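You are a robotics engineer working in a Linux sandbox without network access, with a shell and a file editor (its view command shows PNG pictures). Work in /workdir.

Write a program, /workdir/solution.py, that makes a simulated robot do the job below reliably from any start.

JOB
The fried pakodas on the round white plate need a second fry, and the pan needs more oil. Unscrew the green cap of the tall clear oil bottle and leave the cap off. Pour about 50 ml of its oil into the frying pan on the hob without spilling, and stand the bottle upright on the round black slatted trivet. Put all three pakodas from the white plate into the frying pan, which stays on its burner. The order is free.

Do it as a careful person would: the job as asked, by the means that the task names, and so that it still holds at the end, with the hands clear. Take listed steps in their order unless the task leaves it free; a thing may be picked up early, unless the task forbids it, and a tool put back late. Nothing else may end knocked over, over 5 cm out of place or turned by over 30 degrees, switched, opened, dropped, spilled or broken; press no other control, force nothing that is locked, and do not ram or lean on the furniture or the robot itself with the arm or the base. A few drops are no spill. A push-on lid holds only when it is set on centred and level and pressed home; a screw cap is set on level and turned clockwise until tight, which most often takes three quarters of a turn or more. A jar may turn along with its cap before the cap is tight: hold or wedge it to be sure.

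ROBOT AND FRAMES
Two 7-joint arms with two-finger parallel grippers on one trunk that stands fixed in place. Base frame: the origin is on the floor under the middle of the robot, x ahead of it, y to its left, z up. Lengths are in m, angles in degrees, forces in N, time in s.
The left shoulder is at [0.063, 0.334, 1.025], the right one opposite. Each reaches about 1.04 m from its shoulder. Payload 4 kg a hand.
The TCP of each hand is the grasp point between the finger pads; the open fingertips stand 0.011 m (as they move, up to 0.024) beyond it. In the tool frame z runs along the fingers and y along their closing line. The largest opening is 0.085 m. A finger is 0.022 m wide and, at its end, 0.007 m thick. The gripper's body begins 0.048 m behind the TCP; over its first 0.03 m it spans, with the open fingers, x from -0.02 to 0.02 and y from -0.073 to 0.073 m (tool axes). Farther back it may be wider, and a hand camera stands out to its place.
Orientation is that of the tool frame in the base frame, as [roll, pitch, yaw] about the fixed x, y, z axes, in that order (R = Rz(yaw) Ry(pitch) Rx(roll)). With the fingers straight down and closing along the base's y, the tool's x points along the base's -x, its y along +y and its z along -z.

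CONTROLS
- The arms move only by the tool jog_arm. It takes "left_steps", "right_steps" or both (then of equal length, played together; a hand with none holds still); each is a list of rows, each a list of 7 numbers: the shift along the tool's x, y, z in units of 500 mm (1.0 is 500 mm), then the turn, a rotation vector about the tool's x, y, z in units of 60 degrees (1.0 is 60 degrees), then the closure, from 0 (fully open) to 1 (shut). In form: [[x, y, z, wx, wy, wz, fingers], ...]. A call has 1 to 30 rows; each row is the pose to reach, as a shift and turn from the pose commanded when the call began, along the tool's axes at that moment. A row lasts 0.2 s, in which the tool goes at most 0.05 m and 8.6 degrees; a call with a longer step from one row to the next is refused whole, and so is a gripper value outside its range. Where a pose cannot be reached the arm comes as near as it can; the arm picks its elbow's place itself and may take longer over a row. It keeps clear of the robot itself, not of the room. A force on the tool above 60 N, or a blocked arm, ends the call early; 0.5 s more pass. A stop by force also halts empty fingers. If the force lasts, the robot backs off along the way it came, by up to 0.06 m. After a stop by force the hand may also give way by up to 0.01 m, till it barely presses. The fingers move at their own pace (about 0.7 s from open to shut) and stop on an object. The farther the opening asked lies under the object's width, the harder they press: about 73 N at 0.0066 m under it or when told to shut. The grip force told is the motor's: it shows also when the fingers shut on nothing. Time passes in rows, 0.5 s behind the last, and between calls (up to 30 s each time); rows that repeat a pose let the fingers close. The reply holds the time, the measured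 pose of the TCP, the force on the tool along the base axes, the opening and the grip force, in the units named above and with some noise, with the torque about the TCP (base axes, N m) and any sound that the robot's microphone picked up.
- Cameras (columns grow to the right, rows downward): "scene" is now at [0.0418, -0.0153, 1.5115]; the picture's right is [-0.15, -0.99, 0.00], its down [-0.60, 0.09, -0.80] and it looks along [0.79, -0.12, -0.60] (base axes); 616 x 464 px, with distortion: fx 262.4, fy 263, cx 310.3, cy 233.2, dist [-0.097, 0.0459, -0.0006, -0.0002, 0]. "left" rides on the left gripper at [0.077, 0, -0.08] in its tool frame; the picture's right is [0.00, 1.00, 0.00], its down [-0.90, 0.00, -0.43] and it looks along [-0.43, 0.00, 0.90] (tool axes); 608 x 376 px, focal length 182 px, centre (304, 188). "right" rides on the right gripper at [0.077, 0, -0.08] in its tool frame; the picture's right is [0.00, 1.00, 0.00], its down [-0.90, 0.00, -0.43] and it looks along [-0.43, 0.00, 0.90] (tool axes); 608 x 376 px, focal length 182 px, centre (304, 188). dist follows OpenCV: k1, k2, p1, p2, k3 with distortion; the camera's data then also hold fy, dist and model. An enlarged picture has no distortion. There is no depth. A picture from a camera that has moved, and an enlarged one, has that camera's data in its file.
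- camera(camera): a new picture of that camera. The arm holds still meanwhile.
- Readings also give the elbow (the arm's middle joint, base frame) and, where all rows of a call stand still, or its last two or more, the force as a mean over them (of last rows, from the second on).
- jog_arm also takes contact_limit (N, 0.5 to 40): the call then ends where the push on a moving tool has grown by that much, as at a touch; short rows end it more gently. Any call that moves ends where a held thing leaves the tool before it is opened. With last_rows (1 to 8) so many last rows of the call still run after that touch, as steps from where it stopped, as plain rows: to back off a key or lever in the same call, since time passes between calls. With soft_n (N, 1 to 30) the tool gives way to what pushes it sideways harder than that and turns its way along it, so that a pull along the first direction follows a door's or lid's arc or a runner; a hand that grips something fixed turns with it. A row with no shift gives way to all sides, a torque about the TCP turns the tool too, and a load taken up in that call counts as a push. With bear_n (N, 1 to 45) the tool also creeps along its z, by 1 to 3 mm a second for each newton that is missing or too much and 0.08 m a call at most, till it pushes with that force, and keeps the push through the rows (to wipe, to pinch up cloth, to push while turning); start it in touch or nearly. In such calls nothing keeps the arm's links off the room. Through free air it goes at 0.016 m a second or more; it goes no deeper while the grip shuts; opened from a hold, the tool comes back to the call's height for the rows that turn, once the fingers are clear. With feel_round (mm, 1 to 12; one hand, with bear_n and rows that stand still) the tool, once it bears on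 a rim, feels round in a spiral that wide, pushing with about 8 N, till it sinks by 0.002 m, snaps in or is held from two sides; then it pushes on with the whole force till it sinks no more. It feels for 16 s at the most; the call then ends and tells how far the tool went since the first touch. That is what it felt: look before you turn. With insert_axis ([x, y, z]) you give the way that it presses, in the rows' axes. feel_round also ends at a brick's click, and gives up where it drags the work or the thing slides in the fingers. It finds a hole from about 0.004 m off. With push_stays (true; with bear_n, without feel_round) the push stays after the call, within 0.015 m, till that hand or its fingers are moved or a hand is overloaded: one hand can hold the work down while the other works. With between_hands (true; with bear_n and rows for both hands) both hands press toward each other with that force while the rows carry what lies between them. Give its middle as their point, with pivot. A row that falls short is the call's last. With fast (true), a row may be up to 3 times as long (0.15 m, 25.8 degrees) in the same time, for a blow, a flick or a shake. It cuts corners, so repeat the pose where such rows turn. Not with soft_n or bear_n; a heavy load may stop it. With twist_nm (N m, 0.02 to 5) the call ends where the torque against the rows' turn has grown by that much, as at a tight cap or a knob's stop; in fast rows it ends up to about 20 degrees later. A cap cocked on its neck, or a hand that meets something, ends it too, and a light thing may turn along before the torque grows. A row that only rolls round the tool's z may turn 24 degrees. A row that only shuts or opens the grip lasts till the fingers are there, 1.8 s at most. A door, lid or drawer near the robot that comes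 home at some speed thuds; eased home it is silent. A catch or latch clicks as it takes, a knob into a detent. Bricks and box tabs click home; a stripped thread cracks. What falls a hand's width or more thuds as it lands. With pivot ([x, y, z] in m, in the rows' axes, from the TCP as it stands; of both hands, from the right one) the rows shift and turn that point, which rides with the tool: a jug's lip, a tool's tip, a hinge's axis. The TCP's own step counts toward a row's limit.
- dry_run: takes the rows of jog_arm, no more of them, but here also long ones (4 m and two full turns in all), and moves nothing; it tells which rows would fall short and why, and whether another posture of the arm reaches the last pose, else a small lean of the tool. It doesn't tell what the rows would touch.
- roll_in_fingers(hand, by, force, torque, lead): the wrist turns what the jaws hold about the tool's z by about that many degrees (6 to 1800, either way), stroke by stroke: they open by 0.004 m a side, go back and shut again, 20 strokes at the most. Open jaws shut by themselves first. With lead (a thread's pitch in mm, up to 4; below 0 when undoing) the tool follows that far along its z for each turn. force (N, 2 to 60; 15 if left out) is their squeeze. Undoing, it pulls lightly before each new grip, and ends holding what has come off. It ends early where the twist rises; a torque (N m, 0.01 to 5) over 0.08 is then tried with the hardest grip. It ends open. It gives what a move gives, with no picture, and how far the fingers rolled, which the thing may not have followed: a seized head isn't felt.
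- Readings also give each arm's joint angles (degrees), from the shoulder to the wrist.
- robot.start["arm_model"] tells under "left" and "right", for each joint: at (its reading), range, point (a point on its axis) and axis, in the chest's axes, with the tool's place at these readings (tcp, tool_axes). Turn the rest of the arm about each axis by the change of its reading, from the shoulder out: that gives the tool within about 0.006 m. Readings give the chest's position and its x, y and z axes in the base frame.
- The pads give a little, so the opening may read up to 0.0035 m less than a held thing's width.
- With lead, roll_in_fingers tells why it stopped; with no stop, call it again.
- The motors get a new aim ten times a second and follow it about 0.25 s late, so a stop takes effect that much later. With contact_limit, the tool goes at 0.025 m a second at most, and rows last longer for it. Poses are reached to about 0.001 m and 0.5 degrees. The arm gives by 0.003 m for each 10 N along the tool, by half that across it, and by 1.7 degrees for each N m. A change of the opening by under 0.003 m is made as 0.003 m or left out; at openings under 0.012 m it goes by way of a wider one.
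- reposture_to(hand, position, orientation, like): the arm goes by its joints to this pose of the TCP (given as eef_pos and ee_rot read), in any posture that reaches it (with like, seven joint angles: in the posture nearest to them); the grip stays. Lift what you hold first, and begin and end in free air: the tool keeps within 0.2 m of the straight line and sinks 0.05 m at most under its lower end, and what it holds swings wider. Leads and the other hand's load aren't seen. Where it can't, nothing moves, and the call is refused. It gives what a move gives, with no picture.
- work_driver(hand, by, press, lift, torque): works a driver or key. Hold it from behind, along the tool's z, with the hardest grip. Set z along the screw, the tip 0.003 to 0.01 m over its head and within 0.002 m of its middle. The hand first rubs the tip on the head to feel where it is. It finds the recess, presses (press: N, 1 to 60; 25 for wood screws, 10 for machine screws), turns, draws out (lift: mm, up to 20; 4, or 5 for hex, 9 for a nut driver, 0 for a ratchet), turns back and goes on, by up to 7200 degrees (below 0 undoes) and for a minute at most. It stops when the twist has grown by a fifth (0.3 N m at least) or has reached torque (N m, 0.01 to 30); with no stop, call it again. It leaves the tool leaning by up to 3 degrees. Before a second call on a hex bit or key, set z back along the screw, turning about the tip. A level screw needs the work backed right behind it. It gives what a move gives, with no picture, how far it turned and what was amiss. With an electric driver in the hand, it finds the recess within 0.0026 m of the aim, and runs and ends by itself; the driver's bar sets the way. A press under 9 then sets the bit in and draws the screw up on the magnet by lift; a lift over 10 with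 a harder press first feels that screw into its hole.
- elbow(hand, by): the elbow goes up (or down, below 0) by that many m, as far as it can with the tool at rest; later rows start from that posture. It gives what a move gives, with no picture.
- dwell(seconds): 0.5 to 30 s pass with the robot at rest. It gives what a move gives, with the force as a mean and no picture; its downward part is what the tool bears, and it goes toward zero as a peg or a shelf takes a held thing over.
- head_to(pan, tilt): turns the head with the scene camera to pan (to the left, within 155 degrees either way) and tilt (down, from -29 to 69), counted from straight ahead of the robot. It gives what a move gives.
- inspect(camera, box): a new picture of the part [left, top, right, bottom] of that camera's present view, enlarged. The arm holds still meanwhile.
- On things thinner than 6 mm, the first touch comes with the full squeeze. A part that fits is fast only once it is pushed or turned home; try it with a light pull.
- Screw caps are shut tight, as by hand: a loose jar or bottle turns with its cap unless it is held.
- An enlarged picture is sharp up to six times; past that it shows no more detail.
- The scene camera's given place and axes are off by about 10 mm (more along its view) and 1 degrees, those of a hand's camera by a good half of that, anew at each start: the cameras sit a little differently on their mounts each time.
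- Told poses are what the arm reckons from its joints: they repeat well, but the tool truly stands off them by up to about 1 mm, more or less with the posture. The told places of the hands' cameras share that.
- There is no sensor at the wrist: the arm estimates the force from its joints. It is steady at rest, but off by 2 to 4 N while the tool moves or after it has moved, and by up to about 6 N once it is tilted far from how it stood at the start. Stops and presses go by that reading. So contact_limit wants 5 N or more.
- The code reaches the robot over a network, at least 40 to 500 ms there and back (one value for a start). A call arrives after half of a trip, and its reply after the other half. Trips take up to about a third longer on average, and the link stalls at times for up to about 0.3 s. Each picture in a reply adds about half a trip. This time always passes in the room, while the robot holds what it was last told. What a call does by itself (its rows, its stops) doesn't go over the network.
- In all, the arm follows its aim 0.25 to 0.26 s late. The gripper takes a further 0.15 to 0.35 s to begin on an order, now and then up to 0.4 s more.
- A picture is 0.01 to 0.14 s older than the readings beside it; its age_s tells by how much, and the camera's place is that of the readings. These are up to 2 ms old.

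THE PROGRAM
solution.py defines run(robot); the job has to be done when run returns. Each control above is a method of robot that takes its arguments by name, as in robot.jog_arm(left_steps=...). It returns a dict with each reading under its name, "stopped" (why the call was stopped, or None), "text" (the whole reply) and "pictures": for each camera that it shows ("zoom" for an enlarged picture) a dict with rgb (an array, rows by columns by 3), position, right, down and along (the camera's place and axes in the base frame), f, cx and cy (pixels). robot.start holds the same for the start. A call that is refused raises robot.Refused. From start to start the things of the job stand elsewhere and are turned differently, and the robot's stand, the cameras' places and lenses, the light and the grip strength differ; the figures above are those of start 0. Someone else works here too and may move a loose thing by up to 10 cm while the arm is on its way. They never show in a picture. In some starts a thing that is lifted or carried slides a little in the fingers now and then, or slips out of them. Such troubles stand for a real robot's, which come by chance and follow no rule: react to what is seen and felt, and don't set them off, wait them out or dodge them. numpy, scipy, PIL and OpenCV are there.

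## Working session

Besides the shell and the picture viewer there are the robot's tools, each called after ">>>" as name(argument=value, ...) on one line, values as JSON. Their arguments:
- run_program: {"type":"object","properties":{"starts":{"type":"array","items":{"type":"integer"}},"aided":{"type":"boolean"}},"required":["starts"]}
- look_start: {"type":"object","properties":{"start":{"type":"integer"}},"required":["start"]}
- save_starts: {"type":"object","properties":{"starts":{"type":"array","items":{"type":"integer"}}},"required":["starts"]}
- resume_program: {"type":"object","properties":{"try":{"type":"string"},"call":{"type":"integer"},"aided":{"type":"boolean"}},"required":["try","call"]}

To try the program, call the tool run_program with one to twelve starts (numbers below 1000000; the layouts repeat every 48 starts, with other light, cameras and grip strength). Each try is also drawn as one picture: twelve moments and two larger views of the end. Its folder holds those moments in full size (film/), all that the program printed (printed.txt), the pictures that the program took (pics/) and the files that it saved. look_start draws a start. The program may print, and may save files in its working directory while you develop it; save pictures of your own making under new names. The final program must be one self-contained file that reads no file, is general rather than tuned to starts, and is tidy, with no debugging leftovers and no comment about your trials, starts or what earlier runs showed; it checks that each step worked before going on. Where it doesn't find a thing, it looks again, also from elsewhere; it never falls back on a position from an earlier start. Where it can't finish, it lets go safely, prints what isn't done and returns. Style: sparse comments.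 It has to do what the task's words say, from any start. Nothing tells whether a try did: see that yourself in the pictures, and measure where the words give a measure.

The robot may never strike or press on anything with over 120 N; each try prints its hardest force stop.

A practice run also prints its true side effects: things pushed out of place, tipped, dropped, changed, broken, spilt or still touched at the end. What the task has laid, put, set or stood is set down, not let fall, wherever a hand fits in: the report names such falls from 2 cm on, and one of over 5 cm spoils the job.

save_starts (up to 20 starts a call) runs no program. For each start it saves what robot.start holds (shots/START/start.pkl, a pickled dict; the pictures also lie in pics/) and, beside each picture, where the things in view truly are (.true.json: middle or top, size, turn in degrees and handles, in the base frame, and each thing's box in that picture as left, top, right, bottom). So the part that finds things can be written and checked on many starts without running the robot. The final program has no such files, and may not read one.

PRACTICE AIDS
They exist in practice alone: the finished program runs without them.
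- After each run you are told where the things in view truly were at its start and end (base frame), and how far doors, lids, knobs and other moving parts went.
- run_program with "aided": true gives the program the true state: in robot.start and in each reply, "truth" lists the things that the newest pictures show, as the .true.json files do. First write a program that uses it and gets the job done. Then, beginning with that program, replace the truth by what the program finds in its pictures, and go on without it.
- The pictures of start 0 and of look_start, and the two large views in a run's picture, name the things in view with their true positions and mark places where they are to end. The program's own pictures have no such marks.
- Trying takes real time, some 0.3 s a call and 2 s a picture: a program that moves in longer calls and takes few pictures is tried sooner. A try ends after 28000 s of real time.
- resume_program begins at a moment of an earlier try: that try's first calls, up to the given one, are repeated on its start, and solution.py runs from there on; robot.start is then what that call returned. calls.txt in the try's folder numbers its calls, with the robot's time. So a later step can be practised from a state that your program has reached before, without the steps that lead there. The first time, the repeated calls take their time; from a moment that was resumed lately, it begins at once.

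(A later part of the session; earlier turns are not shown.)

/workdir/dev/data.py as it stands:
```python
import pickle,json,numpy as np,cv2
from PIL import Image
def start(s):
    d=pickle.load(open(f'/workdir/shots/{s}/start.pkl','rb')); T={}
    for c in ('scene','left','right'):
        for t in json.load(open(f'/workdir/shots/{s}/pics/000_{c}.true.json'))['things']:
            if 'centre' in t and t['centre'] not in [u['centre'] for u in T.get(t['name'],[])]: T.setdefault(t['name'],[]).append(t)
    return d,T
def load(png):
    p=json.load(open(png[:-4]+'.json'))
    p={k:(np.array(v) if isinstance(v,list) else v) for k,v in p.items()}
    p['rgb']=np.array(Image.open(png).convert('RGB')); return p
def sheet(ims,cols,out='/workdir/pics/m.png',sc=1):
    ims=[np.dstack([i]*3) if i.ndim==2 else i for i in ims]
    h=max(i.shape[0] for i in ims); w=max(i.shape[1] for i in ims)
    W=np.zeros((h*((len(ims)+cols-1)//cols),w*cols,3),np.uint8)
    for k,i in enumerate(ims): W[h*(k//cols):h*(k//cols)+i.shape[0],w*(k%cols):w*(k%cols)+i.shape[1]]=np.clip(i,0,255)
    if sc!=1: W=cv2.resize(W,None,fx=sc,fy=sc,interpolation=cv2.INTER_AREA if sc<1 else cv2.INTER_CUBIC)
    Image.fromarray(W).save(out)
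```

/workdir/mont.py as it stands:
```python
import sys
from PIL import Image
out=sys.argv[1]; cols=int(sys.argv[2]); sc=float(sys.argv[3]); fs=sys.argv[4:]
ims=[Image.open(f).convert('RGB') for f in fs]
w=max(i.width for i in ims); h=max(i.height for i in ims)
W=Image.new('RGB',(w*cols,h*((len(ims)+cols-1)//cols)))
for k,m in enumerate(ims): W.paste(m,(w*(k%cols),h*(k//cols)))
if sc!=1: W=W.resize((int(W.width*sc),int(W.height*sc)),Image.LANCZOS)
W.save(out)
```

```bash
cd /workdir/dev; sed -n 346,680p d_job.py
```

```text
                    arm.grip(0)
                    log(' cap grip', arm.width, arm.squeeze, R[2, 2])  #DEV
                    if self.cap_in_fingers():
                        return
                    arm.grip(OPEN)
        raise Unfinished('the right hand got no hold of the cap')

    def cap_in_fingers(self):
        return abs(self.right.width - 2 * CAP_RADIUS) < 0.005

    def bring_bottle_near(self):
        """Leave the right hand upright on the cap, with the bottle where both hands can work on it."""
        arm = self.right
        self.cap = self.search('green cap', find_cap, [arm.look()] + self.right_views)
        self.check('cap', 'lid', self.cap)  #DEV
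        for _ in range(4):
            self.grip_cap()
            if arm.axes[2, 2] < -0.999 and self.fit_to_open(self.cap):
                return
            places = self.free_places(0.055)
            spot = next(filter(self.fit_to_open, places[apart(places, arm.chain.shoulder) < 0.455][:150]), None)
            if spot is None:
                raise Unfinished('there is no free place to open the bottle')
            shift = at_height(spot - self.cap, 0)
            log('carry', self.cap, 'to', spot)  #DEV
            clear = apart(self.cap + np.linspace(0, 1, 20)[:, None] * shift, self.trivet).min() > TRIVET_RADIUS + 0.05
            start = arm.pos
            lift = (0.012 if clear else 0.035) * UP
            if arm.move(start + lift, step=0.005) and arm.move(start + lift + shift, step=0.012):
                arm.set_down(start[2])
            self.cap = self.cap + at_height(arm.pos - start, 0)
            log(' set', arm.pos - start)  #DEV
            arm.grip(OPEN)
            arm.move(arm.pos + 0.05 * UP, step=0.015)
        raise Unfinished('the bottle could not be brought within reach of both hands')

    def take_bottle(self):
        """Turn the bottle by its cap till a flat side faces the left hand, and shut that hand on it."""
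        left, right = self.left, self.right
        foot = at_height(right.pos, COUNTER)
        yaw = self.side_yaw(foot)
        if yaw is None:
            raise Unfinished('the left hand cannot reach the bottle')
        R = tool_axes(yaw, 0)
        left.go(SIDE_POST, tool_axes(-80, 0))
        left.move(foot + (BODY_GRIP + 0.07) * UP - 0.118 * R[:, 2], R)
        for _ in range(6):
            facing = find_facing(left.zoom(left.look(), foot + 0.09 * UP, 0.075), foot)
            log('facing', facing, yaw)  #DEV
            skew = 20 if facing is None else wrap(yaw - facing, 90)
            if abs(skew) < 2.5:
                return self.grip_body(foot, R)
            right.move(right.pos, turn(UP, skew) @ right.axes, angle=4)
        raise Unfinished('the bottle could not be turned square to the left hand')

    def grip_body(self, foot, R):
        arm = self.left
        grasp = foot + BODY_GRIP * UP + BODY_DEPTH * R[:, 2]
        arm.move(grasp - 0.06 * R[:, 2], R, step=0.02)
        arm.settle(grasp - 0.06 * R[:, 2], R)
        if not arm.feel_to(grasp, R):
            raise Unfinished('the left hand does not fit round the bottle')
        for _ in range(3):
            arm.grip(BODY_PINCH)
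            log('body', arm.width, arm.squeeze)  #DEV
            if arm.squeeze > 15:
                break
            arm.grip(OPEN)
        else:
            raise Unfinished('the left hand got no hold of the bottle')
        self.bottle_held = True
        pic = arm.look()
        seat = find_seat(pic, arm.pos, arm.axes)
        self.seat, self.slip = np.zeros(4) if seat is None else seat, np.zeros(4)
        # The hand is to lean when it pours, so that its camera looks at the oil from a little above.
        foot, axes = held_bottle(arm.pos, arm.axes, self.seat)
        self.pour_pitch = np.clip(np.degrees(((pic['position'] - foot) @ axes[:, 1] + 0.006) / 0.08), 0, 10)
        log('pour pitch', self.pour_pitch)  #DEV

    def sight_bottle(self):
        """Note how far the bottle has slipped in the fingers; returns the picture."""
        arm = self.left
        if arm.squeeze < HOLD:
            self.bottle_held = False
            raise Unfinished('the bottle has slipped out of the hand')
        pic = arm.look()
        seat = find_seat(pic, arm.pos, arm.axes, self.seat)
        if seat is not None:
            self.slip = seat - self.seat
        t = (self.link.truth.get('sunflower oil bottle') or [None])[0]; log('in hand', arm.width, arm.squeeze, t and (arm.axes.T @ (t['centre'] - arm.pos) * 1000, t['tilt'], t['yaw']))  #DEV
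        return pic

    # -- the cap

    def take_cap_off(self):
        arm = self.right
        start = arm.pos
        for _ in range(3):
            reply = self.link.call('roll_in_fingers', hand='right', by=-720, force=40, torque=2.0, lead=-3)
            log('roll', arm.pos - start, arm.width, arm.squeeze, self.left.width, self.left.squeeze, arm.reading('joint angles'))  #DEV
            if 'come off' in reply['text']:
                break
        arm.asked = 0
        if not arm.feel_to(start + 0.04 * UP, limit=12) or not self.cap_in_fingers():
            raise Unfinished('the cap did not come off')
        arm.unwind()
        aside = arm.pos + 0.19 * heading(-100)
        arm.move(aside, tool_axes(arm.yaw_to(aside), 70))

    def put_cap_down(self):
        """On the place where the bottle stood, if that is free."""
        arm = self.right
        spot = self.cap
        self.follow_trivet(arm.look())
        bottle = held_bottle(self.left.pos, self.left.axes, self.slip)[0]
        if apart(spot, self.trivet) < TRIVET_RADIUS + 0.03 or apart(spot, bottle) < 0.2:
            spot = next((p for p in self.free_places(0.035)
                         if apart(p, bottle) > 0.2 and 0.26 < apart(p, arm.chain.shoulder) < 0.55), None)
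        if spot is None:
            raise Unfinished('there is no free place for it')
        down, R = at_height(spot, COUNTER + fingertip(2 * CAP_RADIUS)), tool_axes(arm.yaw_to(spot), 90)
        arm.move(down + 0.2 * UP, R)
        arm.move(down + 0.03 * UP, R)
        if not self.cap_in_fingers():
            raise Unfinished('it has slipped out of the hand')
        if np.linalg.norm(arm.pos - down) > 0.04 or not arm.set_down(down[2]):
            raise Unfinished('it found no footing')
        log('cap down', (arm.pos - down) * 1000, arm.width)  #DEV
        arm.grip(0.06)
        self.cap = down
        arm.move(down + 0.2 * UP, R)
        arm.asked = OPEN

    def watch(self, thing, pitch):
        """A picture from the right hand, which keeps well to the right of this thing."""
        post = RIGHT_POST + min(0, thing[1] - 0.25 - RIGHT_POST[1]) * Y
        self.right.move(post, tool_axes(35, pitch))
        return self.right.look()

    # -- pouring

    def pour_pose(self, tilt):
        """The left hand's pose with the bottle's lip over the pan, as low as is safe at this tilt."""
        R = tool_axes(POUR_YAW, self.pour_pitch * min(tilt / 60, 1), tilt)
        foot, axes = held_bottle(np.zeros(3), R, self.slip)
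        lip = foot + axes @ LIP
        along = np.linspace(0, BOTTLE_HEIGHT, 28)
        side = np.c_[along, np.interp(along, SHOULDER, [BOTTLE_HALF, CAP_RADIUS]), 0 * along]
        hand = [[x, y, z] for x in (-0.015, 0.015) for y, z in ((0.05, 0.01), (0.075, -0.04))]
        rim = np.vstack([foot + side @ axes.T, hand @ R.T]) - lip
        target = self.pan + 0.012 * heading(POUR_YAW + 90)
        floor = np.interp(apart(target + rim, self.pan), [PAN_RADIUS + 0.02, PAN_RADIUS + 0.06], [PAN_RIM, GRATE])
        return at_height(target, (floor - rim[:, 2]).max() + np.interp(tilt, [0, 60], [0.055, 0.025])) - lip, R

    def tilt_to(self, end, rate=4.0):
        start, self.tilt = self.tilt, end
        rows = max(int(np.ceil(abs(end - start) / rate)), 1)
        if not self.left.play([self.pour_pose(a) for a in np.linspace(start, end, rows + 1)[1:]]):
            self.tilt = np.degrees(np.arccos(min(self.left.axes[2, 0], 1)))
            raise Unfinished('the tipping of the bottle was stopped')

    def carry_to_pan(self):
        arm = self.left
        for _ in range(3):
            foot, R = held_bottle(arm.pos, arm.axes, self.slip)
            if arm.move(arm.pos + 0.02 * UP, step=0.006) and arm.squeeze > HOLD:
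                break
            arm.grip(OPEN)
            self.bottle_held = False
            self.grip_body(foot, R)
        pos, R = self.pour_pose(0)
        arm.move(at_height(arm.pos, pos[2]), step=0.015)
        self.sight_bottle()
        arm.move(*self.pour_pose(0), step=0.02, angle=3)

    def pour(self):
        arm = self.left
        self.follow_pan(self.watch(self.pan, 45), 0.02)
        self.sight_bottle()
        arm.move(*self.pour_pose(0), step=0.02, angle=3)
        try:
            self.tilt_to(76)
            pic = self.sight_bottle()
            gauge = Gauge(arm, pic, *held_bottle(arm.pos, arm.axes, self.seat + self.slip))
            arm.move(*self.pour_pose(self.tilt), step=0.008)
            self.tilt_to_brink(gauge)
            # The oil is measured before and after at the same tilts, where none runs.
            marks = self.tilt + np.linspace(0, 1.4, 5)
            before, head = self.measure(gauge, marks)
            poured = 0
            for short in (2, 0, 0, 0):
                self.dose(gauge, np.mean(before) - poured, OIL_WANTED - short - poured, head)
                self.tilt_to(marks[0] - 1.5, 6)
                after, head = self.measure(gauge, marks)
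                poured = np.sort(before - after)[1:-1].mean()
                log('POURED %.1f' % poured, before, after, marks)  #DEV
                if poured > OIL_WANTED - 5.5:
                    break
            self.right.zoom(self.right.look(), self.pan + 0.06 * UP, 0.16)  #DEV
        finally:
            self.tilt_to(0, 6)
        if abs(poured - OIL_WANTED) > 12:
            raise Unfinished(f'about {poured:.0f} ml were poured')

    def tilt_to_brink(self, gauge):
        """Till the oil stands some 7 mm under the lip."""
        while self.tilt < 102:
            reading = gauge.at_rest()
            if reading is None and self.tilt > 85:
                break
            step = 2 if reading is None else (-7 - reading[1]) / HEAD_PER_DEGREE
            self.tilt_to(self.tilt + min(step, 6), 1.5)
            if reading is not None and step < 4:
                return
        raise Unfinished('the oil in the bottle is not to be seen')

    def measure(self, gauge, tilts):
        """The millilitres that the bottle shows at each of these tilts, and the oil's height over the lip at the last."""
        readings = []
        for tilt in tilts:
            self.tilt_to(tilt)
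            readings.append(gauge.at_rest())
            if readings[-1] is None:
                raise Unfinished('the oil in the bottle cannot be measured')
        volumes, heads = np.transpose(readings)
        return volumes, np.median(heads + (tilts[-1] - tilts) * HEAD_PER_DEGREE)

    def dose(self, gauge, volume, wanted, head):
        """Tip the bottle till the wanted millilitres have run out, counting what runs while it is tipped back."""
        goal = volume - wanted
        self.tilt_to(self.tilt + (2.8 + wanted / 20 - head) / HEAD_PER_DEGREE, 1.0)
        history, blind = [], 0
        while blind < 3 and self.tilt < 105:
            reading = gauge.read(0.5)
            blind = 0 if reading else blind + 1
            history += [reading] if reading else []
            if len(history) < 2:
                continue
            (then, earlier, _), (now, volume, _) = history[-5:][0], history[-1]
            rate, left = np.clip((earlier - volume) / (now - then), 0, 8), volume - goal
            log('  dose left %.1f rate %.1f' % (left, rate))  #DEV
            if left < 1.6 * rate + 1:
                return
            if len(history) > 5 and rate < min(0.9, left / 20):
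                lag = Rot.from_matrix(self.left.axes.T @ self.pour_pose(self.tilt)[1]).as_rotvec(degrees=True)[2]
                self.tilt_to(self.tilt - lag + 0.2 + min(left, wanted) / 120)
                history = []

    # -- the trivet

    def stand_on_trivet(self):
        arm, eye = self.left, self.right
        for _ in range(4):
            self.trivet = self.search('trivet', find_trivet, [self.watch(self.trivet, 60)])
            self.check('trivet', 'trivet', self.trivet)  #DEV
            foot = self.trivet
            self.watch(foot, 60)
            self.hover(foot)
            if self.follow_trivet(eye.zoom(eye.look(), foot, 0.17), 0.38) and apart(foot, self.trivet) < 0.012:
                return self.stand(foot)
            arm.move(at_height(arm.pos, self.pour_pose(0)[0][2]), step=0.015)
            arm.move(*self.pour_pose(0), step=0.02, angle=3)
        raise Unfinished('the trivet is not to be seen under the bottle')

    def stand_on_worktop(self):
        spot = next((p for p in self.free_places(0.06)[:300]
                     if apart(p, self.cap) > 0.08 and self.side_yaw(p) is not None), None)
        if spot is None:
            raise Unfinished('there is no free place for it')
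        self.watch(spot, 60)
        self.hover(spot)
        self.stand(spot)

    def standing_pose(self, foot):
        """The left hand's pose in which the bottle stands upright on this place."""
        yaw = self.side_yaw(foot)
        if yaw is None:
            raise Unfinished('the place is out of reach')
        R = tool_axes(yaw, np.clip(self.slip[3], -8, 25))
        return foot - held_bottle(np.zeros(3), R, self.slip)[0], R

    def hover(self, foot):
        arm = self.left
        self.sight_bottle()
        pos, R = self.standing_pose(foot)
        arm.move(at_height(pos, max(arm.pos[2], pos[2] + 0.04)), R, step=0.02, angle=3)
        arm.move(pos + 0.04 * UP, R, step=0.015)

    def stand(self, foot):
        arm = self.left
        self.sight_bottle()
        pos, R = self.standing_pose(foot)
        arm.move(pos + 0.02 * UP, R, step=0.008, angle=2)
        arm.settle(pos + 0.02 * UP, R)
        if not arm.set_down(pos[2]):
            raise Unfinished('the bottle found no footing')
        log('stood', (arm.pos - pos) * 1000, self.slip * [1000, 1000, 1000, 1])  #DEV
        arm.grip(OPEN)
        self.bottle_held = False
        back = -unit(at_height(R[:, 2], 0))
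        arm.move(arm.pos + 0.07 * back, step=0.006)
        arm.move(pos + 0.15 * back + 0.05 * UP, R)
        upright = find_facing(arm.zoom(arm.look(), foot + 0.09 * UP, 0.075), foot) is not None
        log('end', upright, self.link.truth.get('sunflower oil bottle'), foot)  #DEV
        if not upright:
            raise Unfinished('the bottle is not seen to stand where it was put')

    # -- giving up

    def let_go(self, arm):
        """Set down whatever this hand still holds, open it and draw it back."""
        if arm.asked == OPEN:
            return
        if arm.squeeze > HOLD / 2 and arm.width > 0.01:
            arm.feel_to(at_height(arm.pos, COUNTER))
        arm.grip(OPEN)
        arm.move(arm.pos - 0.08 * arm.axes[:, 2], step=0.01)


def run(robot):
    job = Job(robot)
    _JOB.append(job)  #DEV
    if not job.attempt('the whole job', job.survey):
        return
    job.attempt('putting the three pakodas into the pan', job.move_pakodas)
    if job.attempt('opening the bottle, pouring and standing it on the trivet', job.open_bottle):
        carried = job.attempt('taking the bottle to the pan and pouring', job.carry_to_pan)
        job.attempt('putting the cap down', job.put_cap_down)
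        if carried:
            job.attempt('pouring 50 ml of oil', job.pour)
        if not job.attempt('standing the bottle on the trivet', job.stand_on_trivet) and job.bottle_held:
            job.attempt('standing the bottle on the worktop instead', job.stand_on_worktop)
    for arm in (job.right, job.left):
        job.attempt(f'clearing the {arm.hand} hand', lambda: job.let_go(arm))
```

```bash
cd /workdir; cat runs/035_start972/log.txt | grep -v "gap \|PASS" | cut -c1-220 | head -80; echo ======; cat runs/035_start973/log.txt | cut -c1-220 | head -120
```

```text
[11 23.7] right mount [ -5.934  -0.918 -16.     -0.492  -8.523  -9.017]
[22 49.0] left mount [-3.131 -0.018 -1.031 -5.031 -1.426  0.785]
[22 49.0] pan [0.888 0.001 0.961]
[22 49.0] plate [0.563 0.28  0.89 ]
[22 49.0] trivet [0.514 0.004 0.888]
[24 52.5] lumps 3
[26 56.0]  sight [0.6   0.281 0.888]
[28 61.4]  sight [0.599 0.28  0.888]
[28 61.4]  lump yaw -82 width 0.0290 [0.6   0.281 0.888]
[30 66.5]  sight [0.6   0.281 0.888]
[32 69.1]  sight None
[36 75.3] lumps 3
[38 78.7]  sight [0.6   0.282 0.888]
[40 84.0]  sight [0.599 0.28  0.888]
[40 84.0]  lump yaw -82 width 0.0289 [0.6   0.281 0.888]
[42 89.2]  sight [0.6   0.281 0.888]
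[44 91.8]  sight [0.602 0.275 0.888]
[59 115.3]  lifted 0.0288 2.9
[61 121.9]  over pan 0.0288 3.0 [-37.184  14.855  58.422]
[62 121.9]  pan [0.889 0.    0.961]
[64 126.0]  release [-0.284  0.255  0.622] 0.0288 3.4
[69 131.5]  pan [0.888 0.    0.961]
[69 131.5] in pan [array([  8.193, -32.631])] []
[71 134.7] lumps 2
[73 138.4]  sight [0.536 0.24  0.888]
[75 143.7]  sight [0.535 0.239 0.888]
[75 143.7]  lump yaw -79 width 0.0325 [0.535 0.24  0.888]
[77 148.7]  sight [0.536 0.24  0.888]
[79 151.3]  sight [0.537 0.24  0.888]
[109 197.3]  lifted 0.0276 3.4
[111 203.7]  over pan 0.0276 3.0 [-37.545  14.033  59.015]
[112 203.7]  pan [ 0.889 -0.     0.961]
[114 207.8]  release [ 0.655 -0.267  0.615] 0.0276 2.8
[119 213.2]  pan [0.888 0.001 0.961]
[119 213.2] in pan [array([  9.218, -34.276]), array([30.183, 22.155])] []
[121 216.1] lumps 1
[123 219.4]  sight [0.535 0.319 0.888]
[125 224.8]  sight [0.534 0.318 0.888]
[125 224.8]  lump yaw -90 width 0.0297 [0.535 0.319 0.888]
[127 230.2]  sight [0.535 0.32  0.888]
[129 232.7]  sight [0.536 0.319 0.888]
[147 261.5]  lifted 0.0276 2.3
[149 268.1]  over pan 0.0276 2.3 [-37.675  14.264  59.401]
[150 268.1]  pan [0.89  0.    0.961]
[152 272.1]  release [ 0.025 -0.136 -0.399] 0.0276 2.7
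[157 277.5]  pan [0.888 0.001 0.961]
[157 277.5] in pan [array([ 11.127, -34.841]), array([29.344, 22.899])] []
[159 280.4] lumps 0
[161 282.3] cap [ 0.57  -0.369  1.146]
[166 288.7]  cap [ 0.58  -0.379  1.146]
[169 294.3]  cap [ 0.58  -0.365  1.146]
[172 297.8]  cap [ 0.587 -0.372  1.146]
[176 301.2]  cap down [ 0.589 -0.372  1.146]
[181 306.5]  cap [ 0.581 -0.379  1.146]
[184 312.1]  cap [ 0.581 -0.366  1.146]
[187 315.6]  cap [ 0.588 -0.372  1.146]
[191 318.8]  cap down [ 0.589 -0.372  1.146]
[196 324.2]  cap [ 0.581 -0.379  1.146]
[199 329.7]  cap [ 0.581 -0.366  1.146]
[202 333.4]  cap [ 0.588 -0.372  1.146]
[206 336.8]  cap down [ 0.589 -0.372  1.146]
[211 342.2]  cap [ 0.581 -0.379  1.146]
[214 347.8]  cap [ 0.581 -0.366  1.146]
[217 351.4]  cap [ 0.587 -0.372  1.146]
[221 354.5]  cap down [ 0.589 -0.372  1.146]
[226 359.9]  cap [ 0.581 -0.379  1.146]
[229 365.4]  cap [ 0.581 -0.365  1.146]
[232 368.9]  cap [ 0.588 -0.372  1.146]
[236 372.2]  cap down [ 0.589 -0.372  1.146]
[236 372.2] NOT DONE opening the bottle, pouring and standing it on the trivet the right hand got no hold of the cap
======
[11 23.4] right mount [-5.419 -5.585  9.175 -6.325  1.653 -0.501]
[22 47.7] left mount [ -0.713 -15.201   3.658   8.265  -0.423   2.804]
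[22 47.7] pan [ 0.842 -0.002  0.961]
[22 47.7] plate [0.504 0.276 0.89 ]
[22 47.7] trivet [0.451 0.054 0.888]
[24 51.2] lumps 3
[26 54.6]  sight [0.55  0.276 0.888]
[28 59.9]  sight [0.551 0.286 0.888]
[28 59.9]  lump yaw -82 width 0.0280 [0.55  0.281 0.888]
[30 65.0]  sight None
[34 70.8] lumps 3
[36 74.7]  sight [0.485 0.236 0.888]
[38 79.9]  sight [0.487 0.244 0.888]
[38 79.9]  lump yaw -97 width 0.0302 [0.486 0.24  0.888]
[40 85.2]  sight None
[44 91.5] lumps 3
[46 95.0]  sight [0.485 0.235 0.888]
[48 100.3]  sight [0.487 0.245 0.888]
[48 100.3]  lump yaw -81 width 0.0301 [0.486 0.24  0.888]
[50 105.2]  sight None
[54 111.0] lumps 3
[56 114.8]  sight [0.485 0.235 0.888]
[58 120.2]  sight [0.487 0.245 0.888]
[58 120.2]  lump yaw -81 width 0.0303 [0.486 0.24  0.888]
[60 125.1]  sight None
[64 130.9] lumps 3
[66 134.5]  sight [0.485 0.235 0.888]
[68 139.8]  sight [0.487 0.245 0.888]
[68 139.8]  lump yaw -97 width 0.0302 [0.486 0.24  0.888]
[70 145.1]  sight None
[74 151.3] lumps 3
[76 154.9]  sight [0.485 0.235 0.888]
[78 160.2]  sight [0.487 0.245 0.888]
[78 160.2]  lump yaw -81 width 0.0303 [0.486 0.24  0.888]
[80 165.1]  sight None
[84 170.9] lumps 3
[86 174.5]  sight [0.485 0.236 0.888]
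[88 179.8]  sight [0.487 0.245 0.888]
[88 179.8]  lump yaw -81 width 0.0304 [0.486 0.24  0.888]
[90 184.7]  sight None
[94 190.6] lumps 3
[96 194.1]  sight [0.485 0.235 0.888]
[98 199.4]  sight [0.487 0.245 0.888]
[98 199.4]  lump yaw -81 width 0.0304 [0.486 0.24  0.888]
[100 204.3]  sight None
[104 210.2] lumps 3
[106 213.7]  sight [0.485 0.235 0.888]
[108 219.0]  sight [0.487 0.245 0.888]
[108 219.0]  lump yaw -81 width 0.0305 [0.486 0.24  0.888]
[110 223.9]  sight None
[114 229.8] lumps 3
[116 233.4]  sight [0.485 0.235 0.888]
[118 238.7]  sight [0.487 0.244 0.888]
[118 238.7]  lump yaw -81 width 0.0301 [0.486 0.24  0.888]
[120 243.6]  sight None
[122 246.4] NOT DONE putting the three pakodas into the pan 0 of them are in the pan
[124 250.1] cap [ 0.548 -0.322  1.146]
[129 256.4]  cap [ 0.548 -0.324  1.146]
[132 261.9]  cap [ 0.548 -0.315  1.146]
[135 265.3]  cap [ 0.552 -0.319  1.146]
[139 268.5]  cap down [ 0.553 -0.319  1.146]
[142 272.8]  cap grip 0.036 57.6 -1.0
[143 272.8]  trivet [0.442 0.052 0.888]
[143 272.8] front edge 0.7400000000000004
[143 272.8] NOT DONE opening the bottle, pouring and standing it on the trivet there is no free place to open the bottle
[144 274.2]    ! jog_arm stopped in row 3 (right hand): the force on the tool changed by as much as was asked; the commanded pose now lies on the row's line, as far along as t {}
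```

```bash
cd /workdir; grep -h "mount" runs/03[0-9]_start*/log.txt | cut -c1-160 | head -80; ls runs/035_start973 runs/035_start973/pics | head -80
```

```text
[11 23.2] right mount [ 0.912 -2.165  6.06  18.288 -0.107 -9.915]
[22 48.0] left mount [ -0.844   0.363 -10.359  -1.972  -4.216  -6.251]
[11 23.8] right mount [ 7.642  0.021 13.431  2.655 -3.978  4.64 ]
[22 49.8] left mount [-5.335 -1.661  1.266  5.379 -3.925  1.555]
[11 28.7] right mount [  0.079  -1.444  10.095  -7.811 -11.533   2.249]
[22 57.9] left mount [-0.882 -1.713 -7.987 10.594  0.122 -1.884]
[11 23.8] right mount [-4.495  0.214  0.596  3.784  2.006  9.282]
[22 48.8] left mount [ 4.631  0.107 -6.597 -5.102 -9.147 -0.029]
[11 27.8] right mount [ 1.246  2.18   2.491 -5.901 -3.892 -3.404]
[22 54.0] left mount [ 0.033  7.185  6.141  2.36  -7.7   -0.861]
[11 24.8] right mount [-3.812 -3.27  10.014  9.508  0.23   0.608]
[22 51.8] left mount [-1.731 -2.19  16.    -5.518 -0.869 -0.967]
[11 27.5] right mount [  1.216  -0.41    3.162  -0.927  -0.305 -10.406]
[22 54.2] left mount [ 7.637  5.565 12.3    0.795 -7.294 -8.292]
[11 22.9] right mount [ -7.016  -3.013 -10.691  11.287   6.425   3.713]
[22 51.3] left mount [  0.682 -11.889  10.127  -7.886  -1.611  -0.094]
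[11 18.5] right mount [ 4.506 -0.567  9.159  4.6   11.631 -6.621]
[22 43.8] left mount [ 1.626  1.301  0.688  3.389 -8.272  7.474]
[11 22.0] right mount [  1.732 -10.713   5.866   5.471   3.172 -12.276]
[22 51.1] left mount [ 4.293 -7.201  0.967  8.231  6.207  6.225]
[11 27.9] right mount [-0.46  -1.364 10.889 -8.833 -8.396 -2.824]
[22 54.4] left mount [ 1.894 -3.989  0.221  6.946  7.383  2.98 ]
[11 26.5] right mount [ 1.048 -2.736 -9.01   5.139  0.154 -5.976]
[22 51.6] left mount [-3.013  5.559  7.769 -7.938 -7.043 -3.102]
[11 21.4] left mount [-1.277 -2.266 -7.344 -1.555 -3.692 -5.104]
[11 22.3] left mount [-5.206 -3.282  0.807  3.226 -4.009  0.764]
[11 25.5] left mount [-0.319 -2.508 -6.682 12.291 -1.699 -1.452]
[11 23.1] left mount [ 0.402  4.8    7.605 -1.262 -8.95  -0.076]
[11 23.2] left mount [ 2.559 -3.22   2.507 -7.067 -6.392  3.783]
[11 23.4] left mount [ 7.278  5.907 11.379  1.194 -6.393 -7.845]
[11 24.7] left mount [ 0.155 -8.948  8.262 -7.463 -0.388 -1.513]
[11 23.0] left mount [  2.042  -4.616 -10.764  -6.      0.457   4.118]
[11 22.0] left mount [ 1.735  3.414 -1.505  1.083 -8.228  7.092]
[11 25.2] left mount [ 4.423 -9.027  1.25   7.427  6.055  6.067]
[11 23.2] left mount [ 2.057 -5.653  2.062  5.19   7.311  2.152]
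[11 22.0] left mount [-2.737  6.207  6.897 -9.302 -7.274 -2.729]
[11 22.9] right mount [ 0.478  0.5    1.357  4.723 -4.483 -0.274]
[22 46.8] left mount [ 3.264 -5.061 -5.388 -7.605  1.839 -6.182]
[11 24.7] right mount [  0.408  -4.561  -2.942  -3.065   6.581 -14.318]
[22 50.5] left mount [-5.28  -3.644  3.88   5.215  8.078 -8.485]
[11 23.7] right mount [-5.378  5.144  1.952  1.534 -8.592 13.73 ]
[22 48.3] left mount [  2.126  -2.678  -1.611 -10.751  12.54   -4.385]
[11 23.2] right mount [-0.271  4.784 10.121 -5.994 12.95   2.099]
[22 47.4] left mount [ -0.129   4.473  -2.976 -14.52   -3.709   7.129]
[11 25.2] right mount [ 1.962 -9.747 -1.704  0.661 -3.715 -0.04 ]
[22 51.7] left mount [-5.967  5.22  11.417  3.93  -1.081 -3.249]
[11 23.6] right mount [-1.048 -0.361  2.924  6.128 -0.4   -2.925]
[22 48.2] left mount [  4.526  -1.992 -12.846   2.792  -4.135   3.922]
[11 24.6] right mount [ 1.481 -0.639  5.889  4.002 -6.925  3.381]
[22 50.7] left mount [ 5.525  2.011 -5.773 -8.431 -1.796  0.706]
[11 23.7] right mount [ -5.934  -0.918 -16.     -0.492  -8.523  -9.017]
[22 49.0] left mount [-3.131 -0.018 -1.031 -5.031 -1.426  0.785]
[11 23.4] right mount [-5.419 -5.585  9.175 -6.325  1.653 -0.501]
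[22 47.7] left mount [ -0.713 -15.201   3.658   8.265  -0.423   2.804]
[11 28.9] right mount [ 0.649 -0.964  4.813  1.319  5.021  3.775]
[22 55.9] left mount [-0.205 -0.385 -5.934 12.355 -2.77   5.962]
[11 25.7] right mount [-0.102 -8.899 -3.144 -6.74   1.751  6.035]
[22 53.3] left mount [0.169 3.722 5.722 6.15  9.522 8.041]
[11 25.9] right mount [-4.405 -4.713 -1.78   0.838 -1.266  0.587]
[22 53.8] left mount [ 1.855 -1.951  6.325  7.157  3.936  4.741]
runs/035_start973:
calls.txt
film
film.png
log.txt
pics
printed.txt
solution.py

runs/035_start973/pics:
000_left.json
000_left.png
000_right.json
000_right.png
000_scene.json
000_scene.png
003_right.json
003_right.png
006_right.json
006_right.png
008_right.json
008_right.png
011_right.json
011_right.png
014_right.json
014_right.png
018_left.json
018_left.png
020_left.json
020_left.png
023_left.json
023_left.png
025_left.json
025_left.png
028_left.json
028_left.png
030_left.json
030_left.png
033_left.json
033_left.png
036_left.json
036_left.png
039_left.json
039_left.png
044_left.json
044_left.png
046_left.json
046_left.png
049_left.json
049_left.png
052_left.json
052_left.png
057_left.json
057_left.png
059_left.json
059_left.png
062_left.json
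062_left.png
064_left.json
064_left.png
069_left.json
069_left.png
072_left.json
072_left.png
074_left.json
074_left.png
077_left.json
077_left.png
081_left.json
081_left.png
084_left.json
084_left.png
086_left.json
086_left.png
089_left.json
089_left.png
093_left.json
093_left.png
096_left.json
096_left.png
```

```bash
cd /workdir; head -30 runs/035_start973/calls.txt | cut -c1-150; cat runs/035_start973/pics/018_left.json; cat dev/lib.py; ls runs | awk -F_ '{print $1}' | uniq -c | tr '\n' ' '; python3 mont.py /tmp/m.png 3 1 runs/035_start972/pics/0{03,06,08,11,14}_right.png runs/035_start973/pics/0{18,20,23,25,28}_left.png
```

```text
1 1.1 s head_to
2 3.9 s reposture_to
3 3.9 s camera
4 8.0 s reposture_to
5 8.1 s camera
6 12.4 s reposture_to
7 12.5 s camera
8 16.8 s reposture_to
9 16.9 s camera
10 23.4 s reposture_to
11 23.4 s camera
12 27.2 s reposture_to
13 28.9 s reposture_to
14 29.0 s camera
15 33.0 s reposture_to
16 33.1 s camera
17 37.4 s reposture_to
18 37.5 s camera
19 41.8 s reposture_to
20 41.9 s camera
21 47.7 s reposture_to
22 47.8 s camera
23 51.2 s jog_arm
24 51.3 s camera
25 54.6 s jog_arm
26 54.7 s camera
27 59.9 s jog_arm
28 60.0 s camera
29 65.0 s jog_arm
30 65.1 s camera
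{"position": [0.3851, 0.2079, 1.2408], "right": [-0.5386, 0.8426, 0.0023], "down": [0.7622, 0.4861, 0.4275], "along": [0.3591, 0.2319, -0.904], "f": 181.5, "cx": 304.0, "cy": 188.0, "age_s": 0.032}import os
os.chdir('/tmp')
exec(open('/workdir/dev/a_geo.py').read()+open('/workdir/dev/dev_head.py').read()+open('/workdir/dev/b_see.py').read())
def log(*a): print(*a)
from data import *
import glob
np.set_printoptions(precision=3,suppress=True,linewidth=200)
      1 002       1 005       1 006       1 007       1 008       1 009       1 010       1 011       1 012       4 013       1 014       1 015       1 016      12 017      12 018       8 019       9 020      12 021      11 022      12 023      12 024       8 025       8 026      10 027      12 028      10 029      12 030       6 031      10 032       8 033      12 034      12 035 
```

View /tmp/m.png

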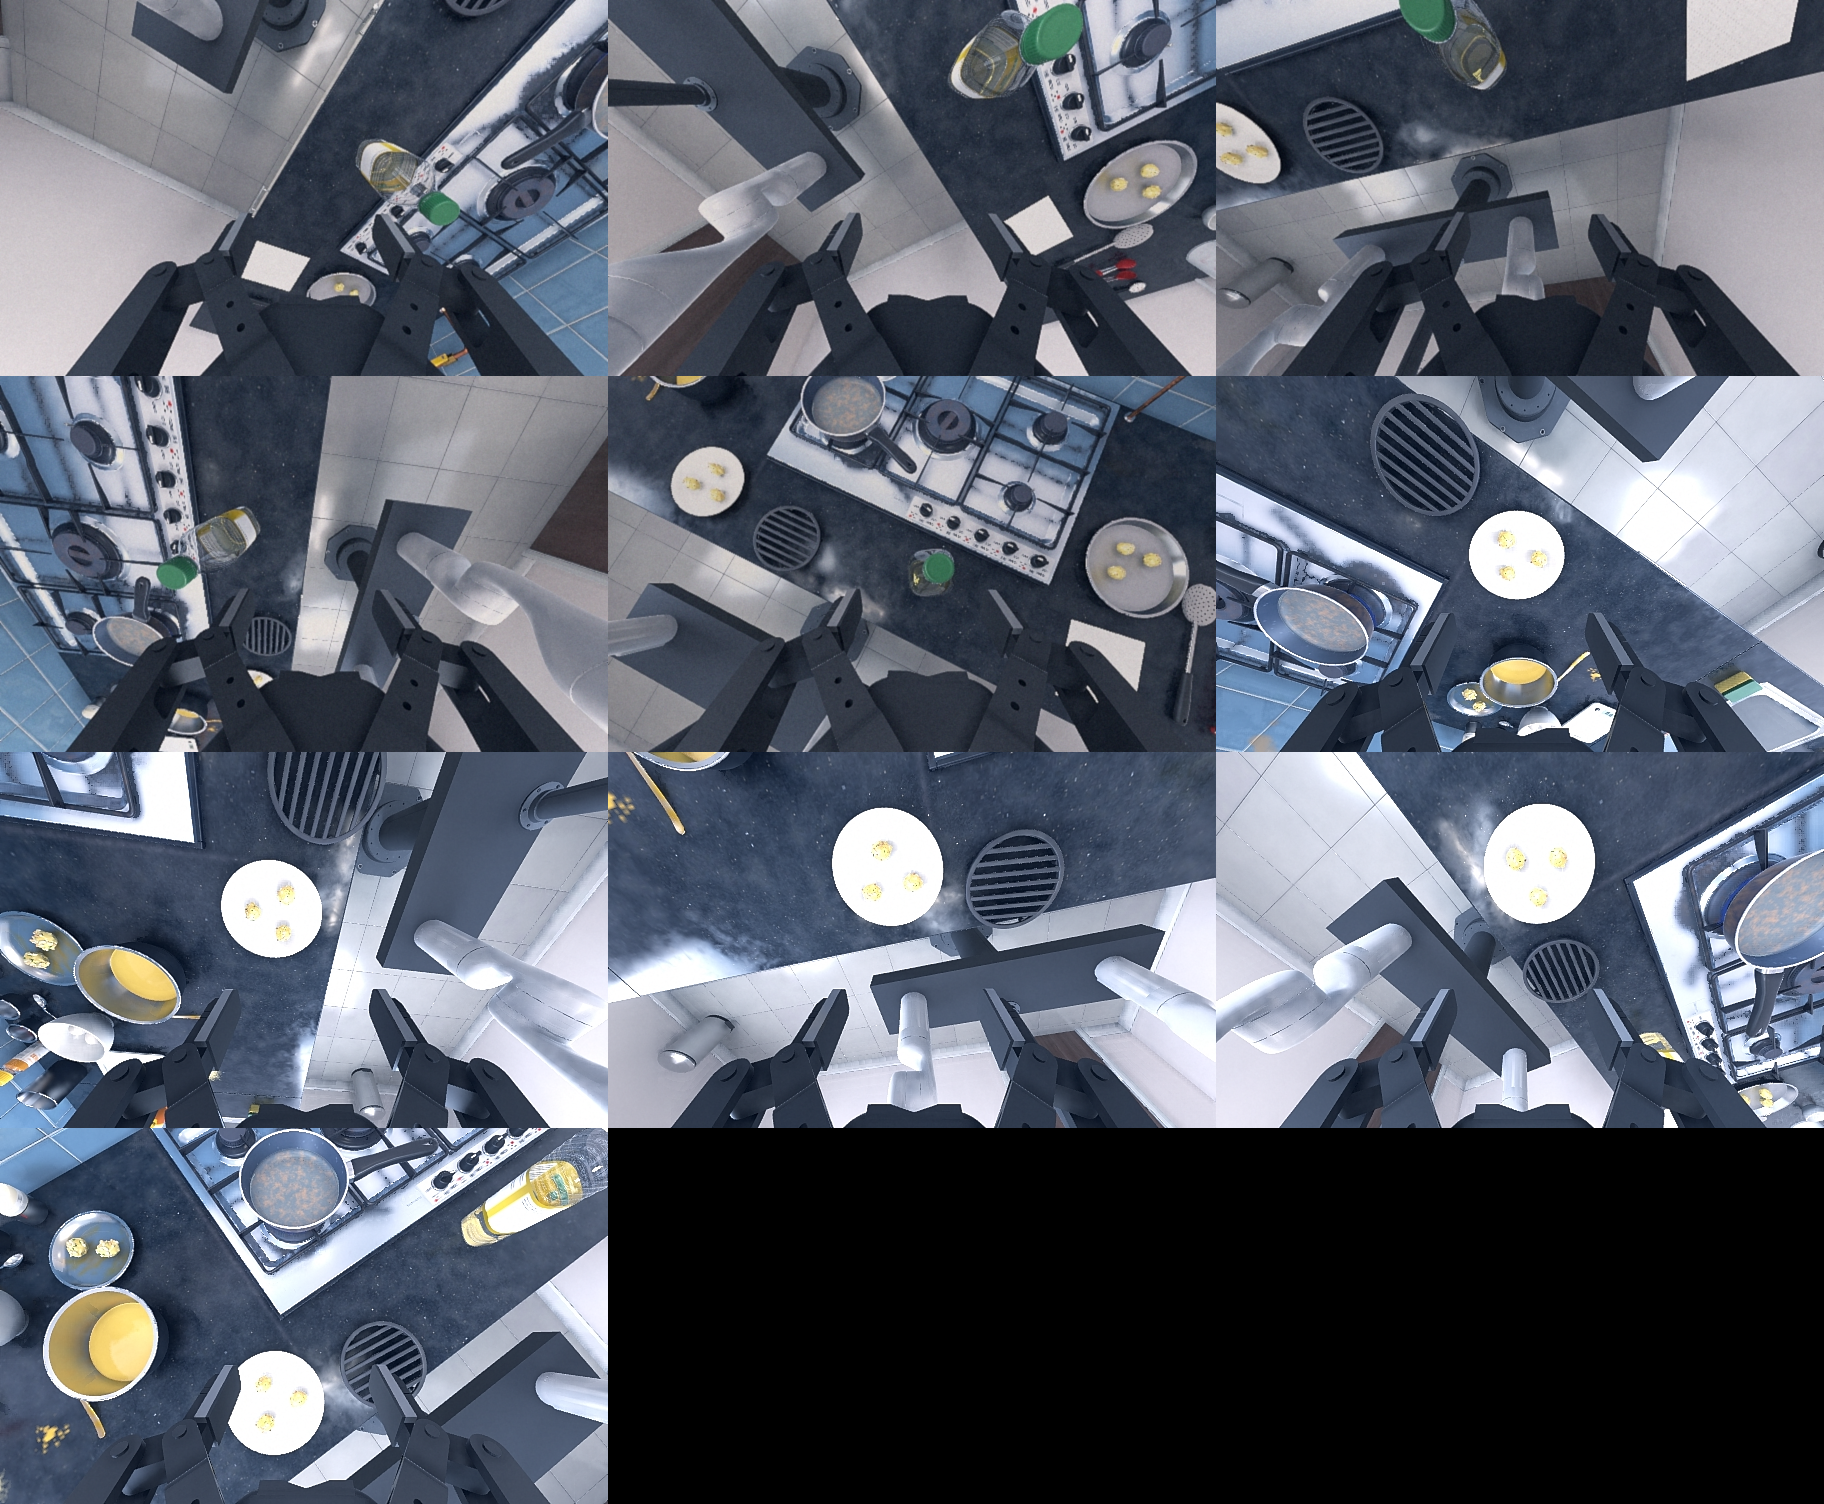

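```bash
cd /workdir/dev; cat data.py; cat > cal.py <<'EOF'
from lib import *
import json, re, pickle
from PIL import Image
def load(f):
    d=json.load(open(f)); d={k:(np.array(v,float) if isinstance(v,list) else v) for k,v in d.items()}
    d['rgb']=np.array(Image.open(f[:-5]+'.png').convert('RGB')); return d
def calls(run):
    out=[]
    for l in open(run+'/calls.txt'):
        p=l.split(); out.append((int(p[0]),p[3]))
    return out
def pics_by_call(run):
    fs=sorted(glob.glob(run+'/pics/*.json')); fs=[f for f in fs if not os.path.basename(f).startswith('000') and '.true' not in f]
    fs.sort(key=lambda f:int(os.path.basename(f).split('_')[0]))
    cs=[n for n,c in calls(run) if c in('camera','inspect')]
    return fs,cs
if __name__=='__main__':
    for r in ['/workdir/runs/035_start973','/workdir/runs/034_start1','/workdir/runs/035_start972']:
        if os.path.exists(r):
            fs,cs=pics_by_call(r); print(r,len(fs),len(cs)); print([(c,os.path.basename(f)) for c,f in zip(cs,fs)][:30])
EOF
python3 cal.py; ls -d /workdir/runs/03[1-4]* /workdir/runs/02[89]*| tr '\n' ' '
```

```text
import pickle,json,numpy as np,cv2
from PIL import Image
def start(s):
    d=pickle.load(open(f'/workdir/shots/{s}/start.pkl','rb')); T={}
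    for c in ('scene','left','right'):
        for t in json.load(open(f'/workdir/shots/{s}/pics/000_{c}.true.json'))['things']:
            if 'centre' in t and t['centre'] not in [u['centre'] for u in T.get(t['name'],[])]: T.setdefault(t['name'],[]).append(t)
    return d,T
def load(png):
    p=json.load(open(png[:-4]+'.json'))
    p={k:(np.array(v) if isinstance(v,list) else v) for k,v in p.items()}
    p['rgb']=np.array(Image.open(png).convert('RGB')); return p
def sheet(ims,cols,out='/workdir/pics/m.png',sc=1):
    ims=[np.dstack([i]*3) if i.ndim==2 else i for i in ims]
    h=max(i.shape[0] for i in ims); w=max(i.shape[1] for i in ims)
    W=np.zeros((h*((len(ims)+cols-1)//cols),w*cols,3),np.uint8)
    for k,i in enumerate(ims): W[h*(k//cols):h*(k//cols)+i.shape[0],w*(k%cols):w*(k%cols)+i.shape[1]]=np.clip(i,0,255)
    if sc!=1: W=cv2.resize(W,None,fx=sc,fy=sc,interpolation=cv2.INTER_AREA if sc<1 else cv2.INTER_CUBIC)
    Image.fromarray(W).save(out)
/workdir/runs/035_start973 60 60
[(3, '003_right.json'), (5, '006_right.json'), (7, '008_right.json'), (9, '011_right.json'), (11, '014_right.json'), (14, '018_left.json'), (16, '020_left.json'), (18, '023_left.json'), (20, '025_left.json'), (22, '028_left.json'), (24, '030_left.json'), (26, '033_left.json'), (28, '036_left.json'), (30, '039_left.json'), (34, '044_left.json'), (36, '046_left.json'), (38, '049_left.json'), (40, '052_left.json'), (44, '057_left.json'), (46, '059_left.json'), (48, '062_left.json'), (50, '064_left.json'), (54, '069_left.json'), (56, '072_left.json'), (58, '074_left.json'), (60, '077_left.json'), (64, '081_left.json'), (66, '084_left.json'), (68, '086_left.json'), (70, '089_left.json')]
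/workdir/runs/034_start1 55 55
[(3, '003_left.json'), (5, '006_left.json'), (7, '008_left.json'), (9, '011_left.json'), (11, '014_left.json'), (13, '016_left.json'), (15, '019_left.json'), (17, '022_left.json'), (19, '024_left.json'), (21, '027_left.json'), (40, '051_left.json'), (42, '053_left.json'), (44, '056_left.json'), (46, '058_left.json'), (48, '061_left.json'), (67, '084_left.json'), (69, '087_left.json'), (71, '089_left.json'), (73, '092_left.json'), (75, '094_left.json'), (94, '116_left.json'), (100, '123_left.json'), (101, '124_zoom.json'), (103, '126_left.json'), (105, '129_left.json'), (107, '131_left.json'), (109, '133_left.json'), (111, '136_left.json'), (147, '176_left.json'), (149, '179_left.json')]
/workdir/runs/035_start972 81 81
[(3, '003_right.json'), (5, '006_right.json'), (7, '008_right.json'), (9, '011_right.json'), (11, '014_right.json'), (14, '018_left.json'), (16, '020_left.json'), (18, '023_left.json'), (20, '025_left.json'), (22, '028_left.json'), (24, '030_left.json'), (26, '033_left.json'), (28, '036_left.json'), (30, '039_left.json'), (32, '041_left.json'), (36, '046_left.json'), (38, '049_left.json'), (40, '052_left.json'), (42, '055_left.json'), (44, '057_left.json'), (62, '080_left.json'), (68, '087_left.json'), (69, '088_zoom.json'), (71, '090_left.json'), (73, '093_left.json'), (75, '095_left.json'), (77, '098_left.json'), (79, '100_left.json'), (112, '138_left.json'), (118, '145_left.json')]
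/workdir/runs/028_start100 /workdir/runs/028_start102 /workdir/runs/028_start103 /workdir/runs/028_start111 /workdir/runs/028_start15 /workdir/runs/028_start21 /workdir/runs/028_start3 /workdir/runs/028_start33 /workdir/runs/028_start5 /workdir/runs/028_start55 /workdir/runs/028_start63 /workdir/runs/028_start69 /workdir/runs/029_start102 /workdir/runs/029_start103 /workdir/runs/029_start111 /workdir/runs/029_start15 /workdir/runs/029_start21 /workdir/runs/029_start3 /workdir/runs/029_start33 /workdir/runs/029_start5 /workdir/runs/029_start63 /workdir/runs/029_start69 /workdir/runs/031_start103 /workdir/runs/031_start15 /workdir/runs/031_start21 /workdir/runs/031_start3 /workdir/runs/031_start63 /workdir/runs/031_start69 /workdir/runs/032_start1 /workdir/runs/032_start103 /workdir/runs/032_start15 /workdir/runs/032_start21 /workdir/runs/032_start3 /workdir/runs/032_start33 /workdir/runs/032_start36 /workdir/runs/032_start5 /workdir/runs/032_start63 /workdir/runs/032_start69 /workdir/runs/033_start1 /workdir/runs/033_start103 /workdir/runs/033_start15 /workdir/runs/033_start21 /workdir/runs/033_start33 /workdir/runs/033_start36 /workdir/runs/033_start63 /workdir/runs/033_start69 /workdir/runs/034_start1 /workdir/runs/034_start103 /workdir/runs/034_start15 /workdir/runs/034_start21 /workdir/runs/034_start30 /workdir/runs/034_start33 /workdir/runs/034_start36 /workdir/runs/034_start45 /workdir/runs/034_start5 /workdir/runs/034_start6 /workdir/runs/034_start63 /workdir/runs/034_start69 
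```

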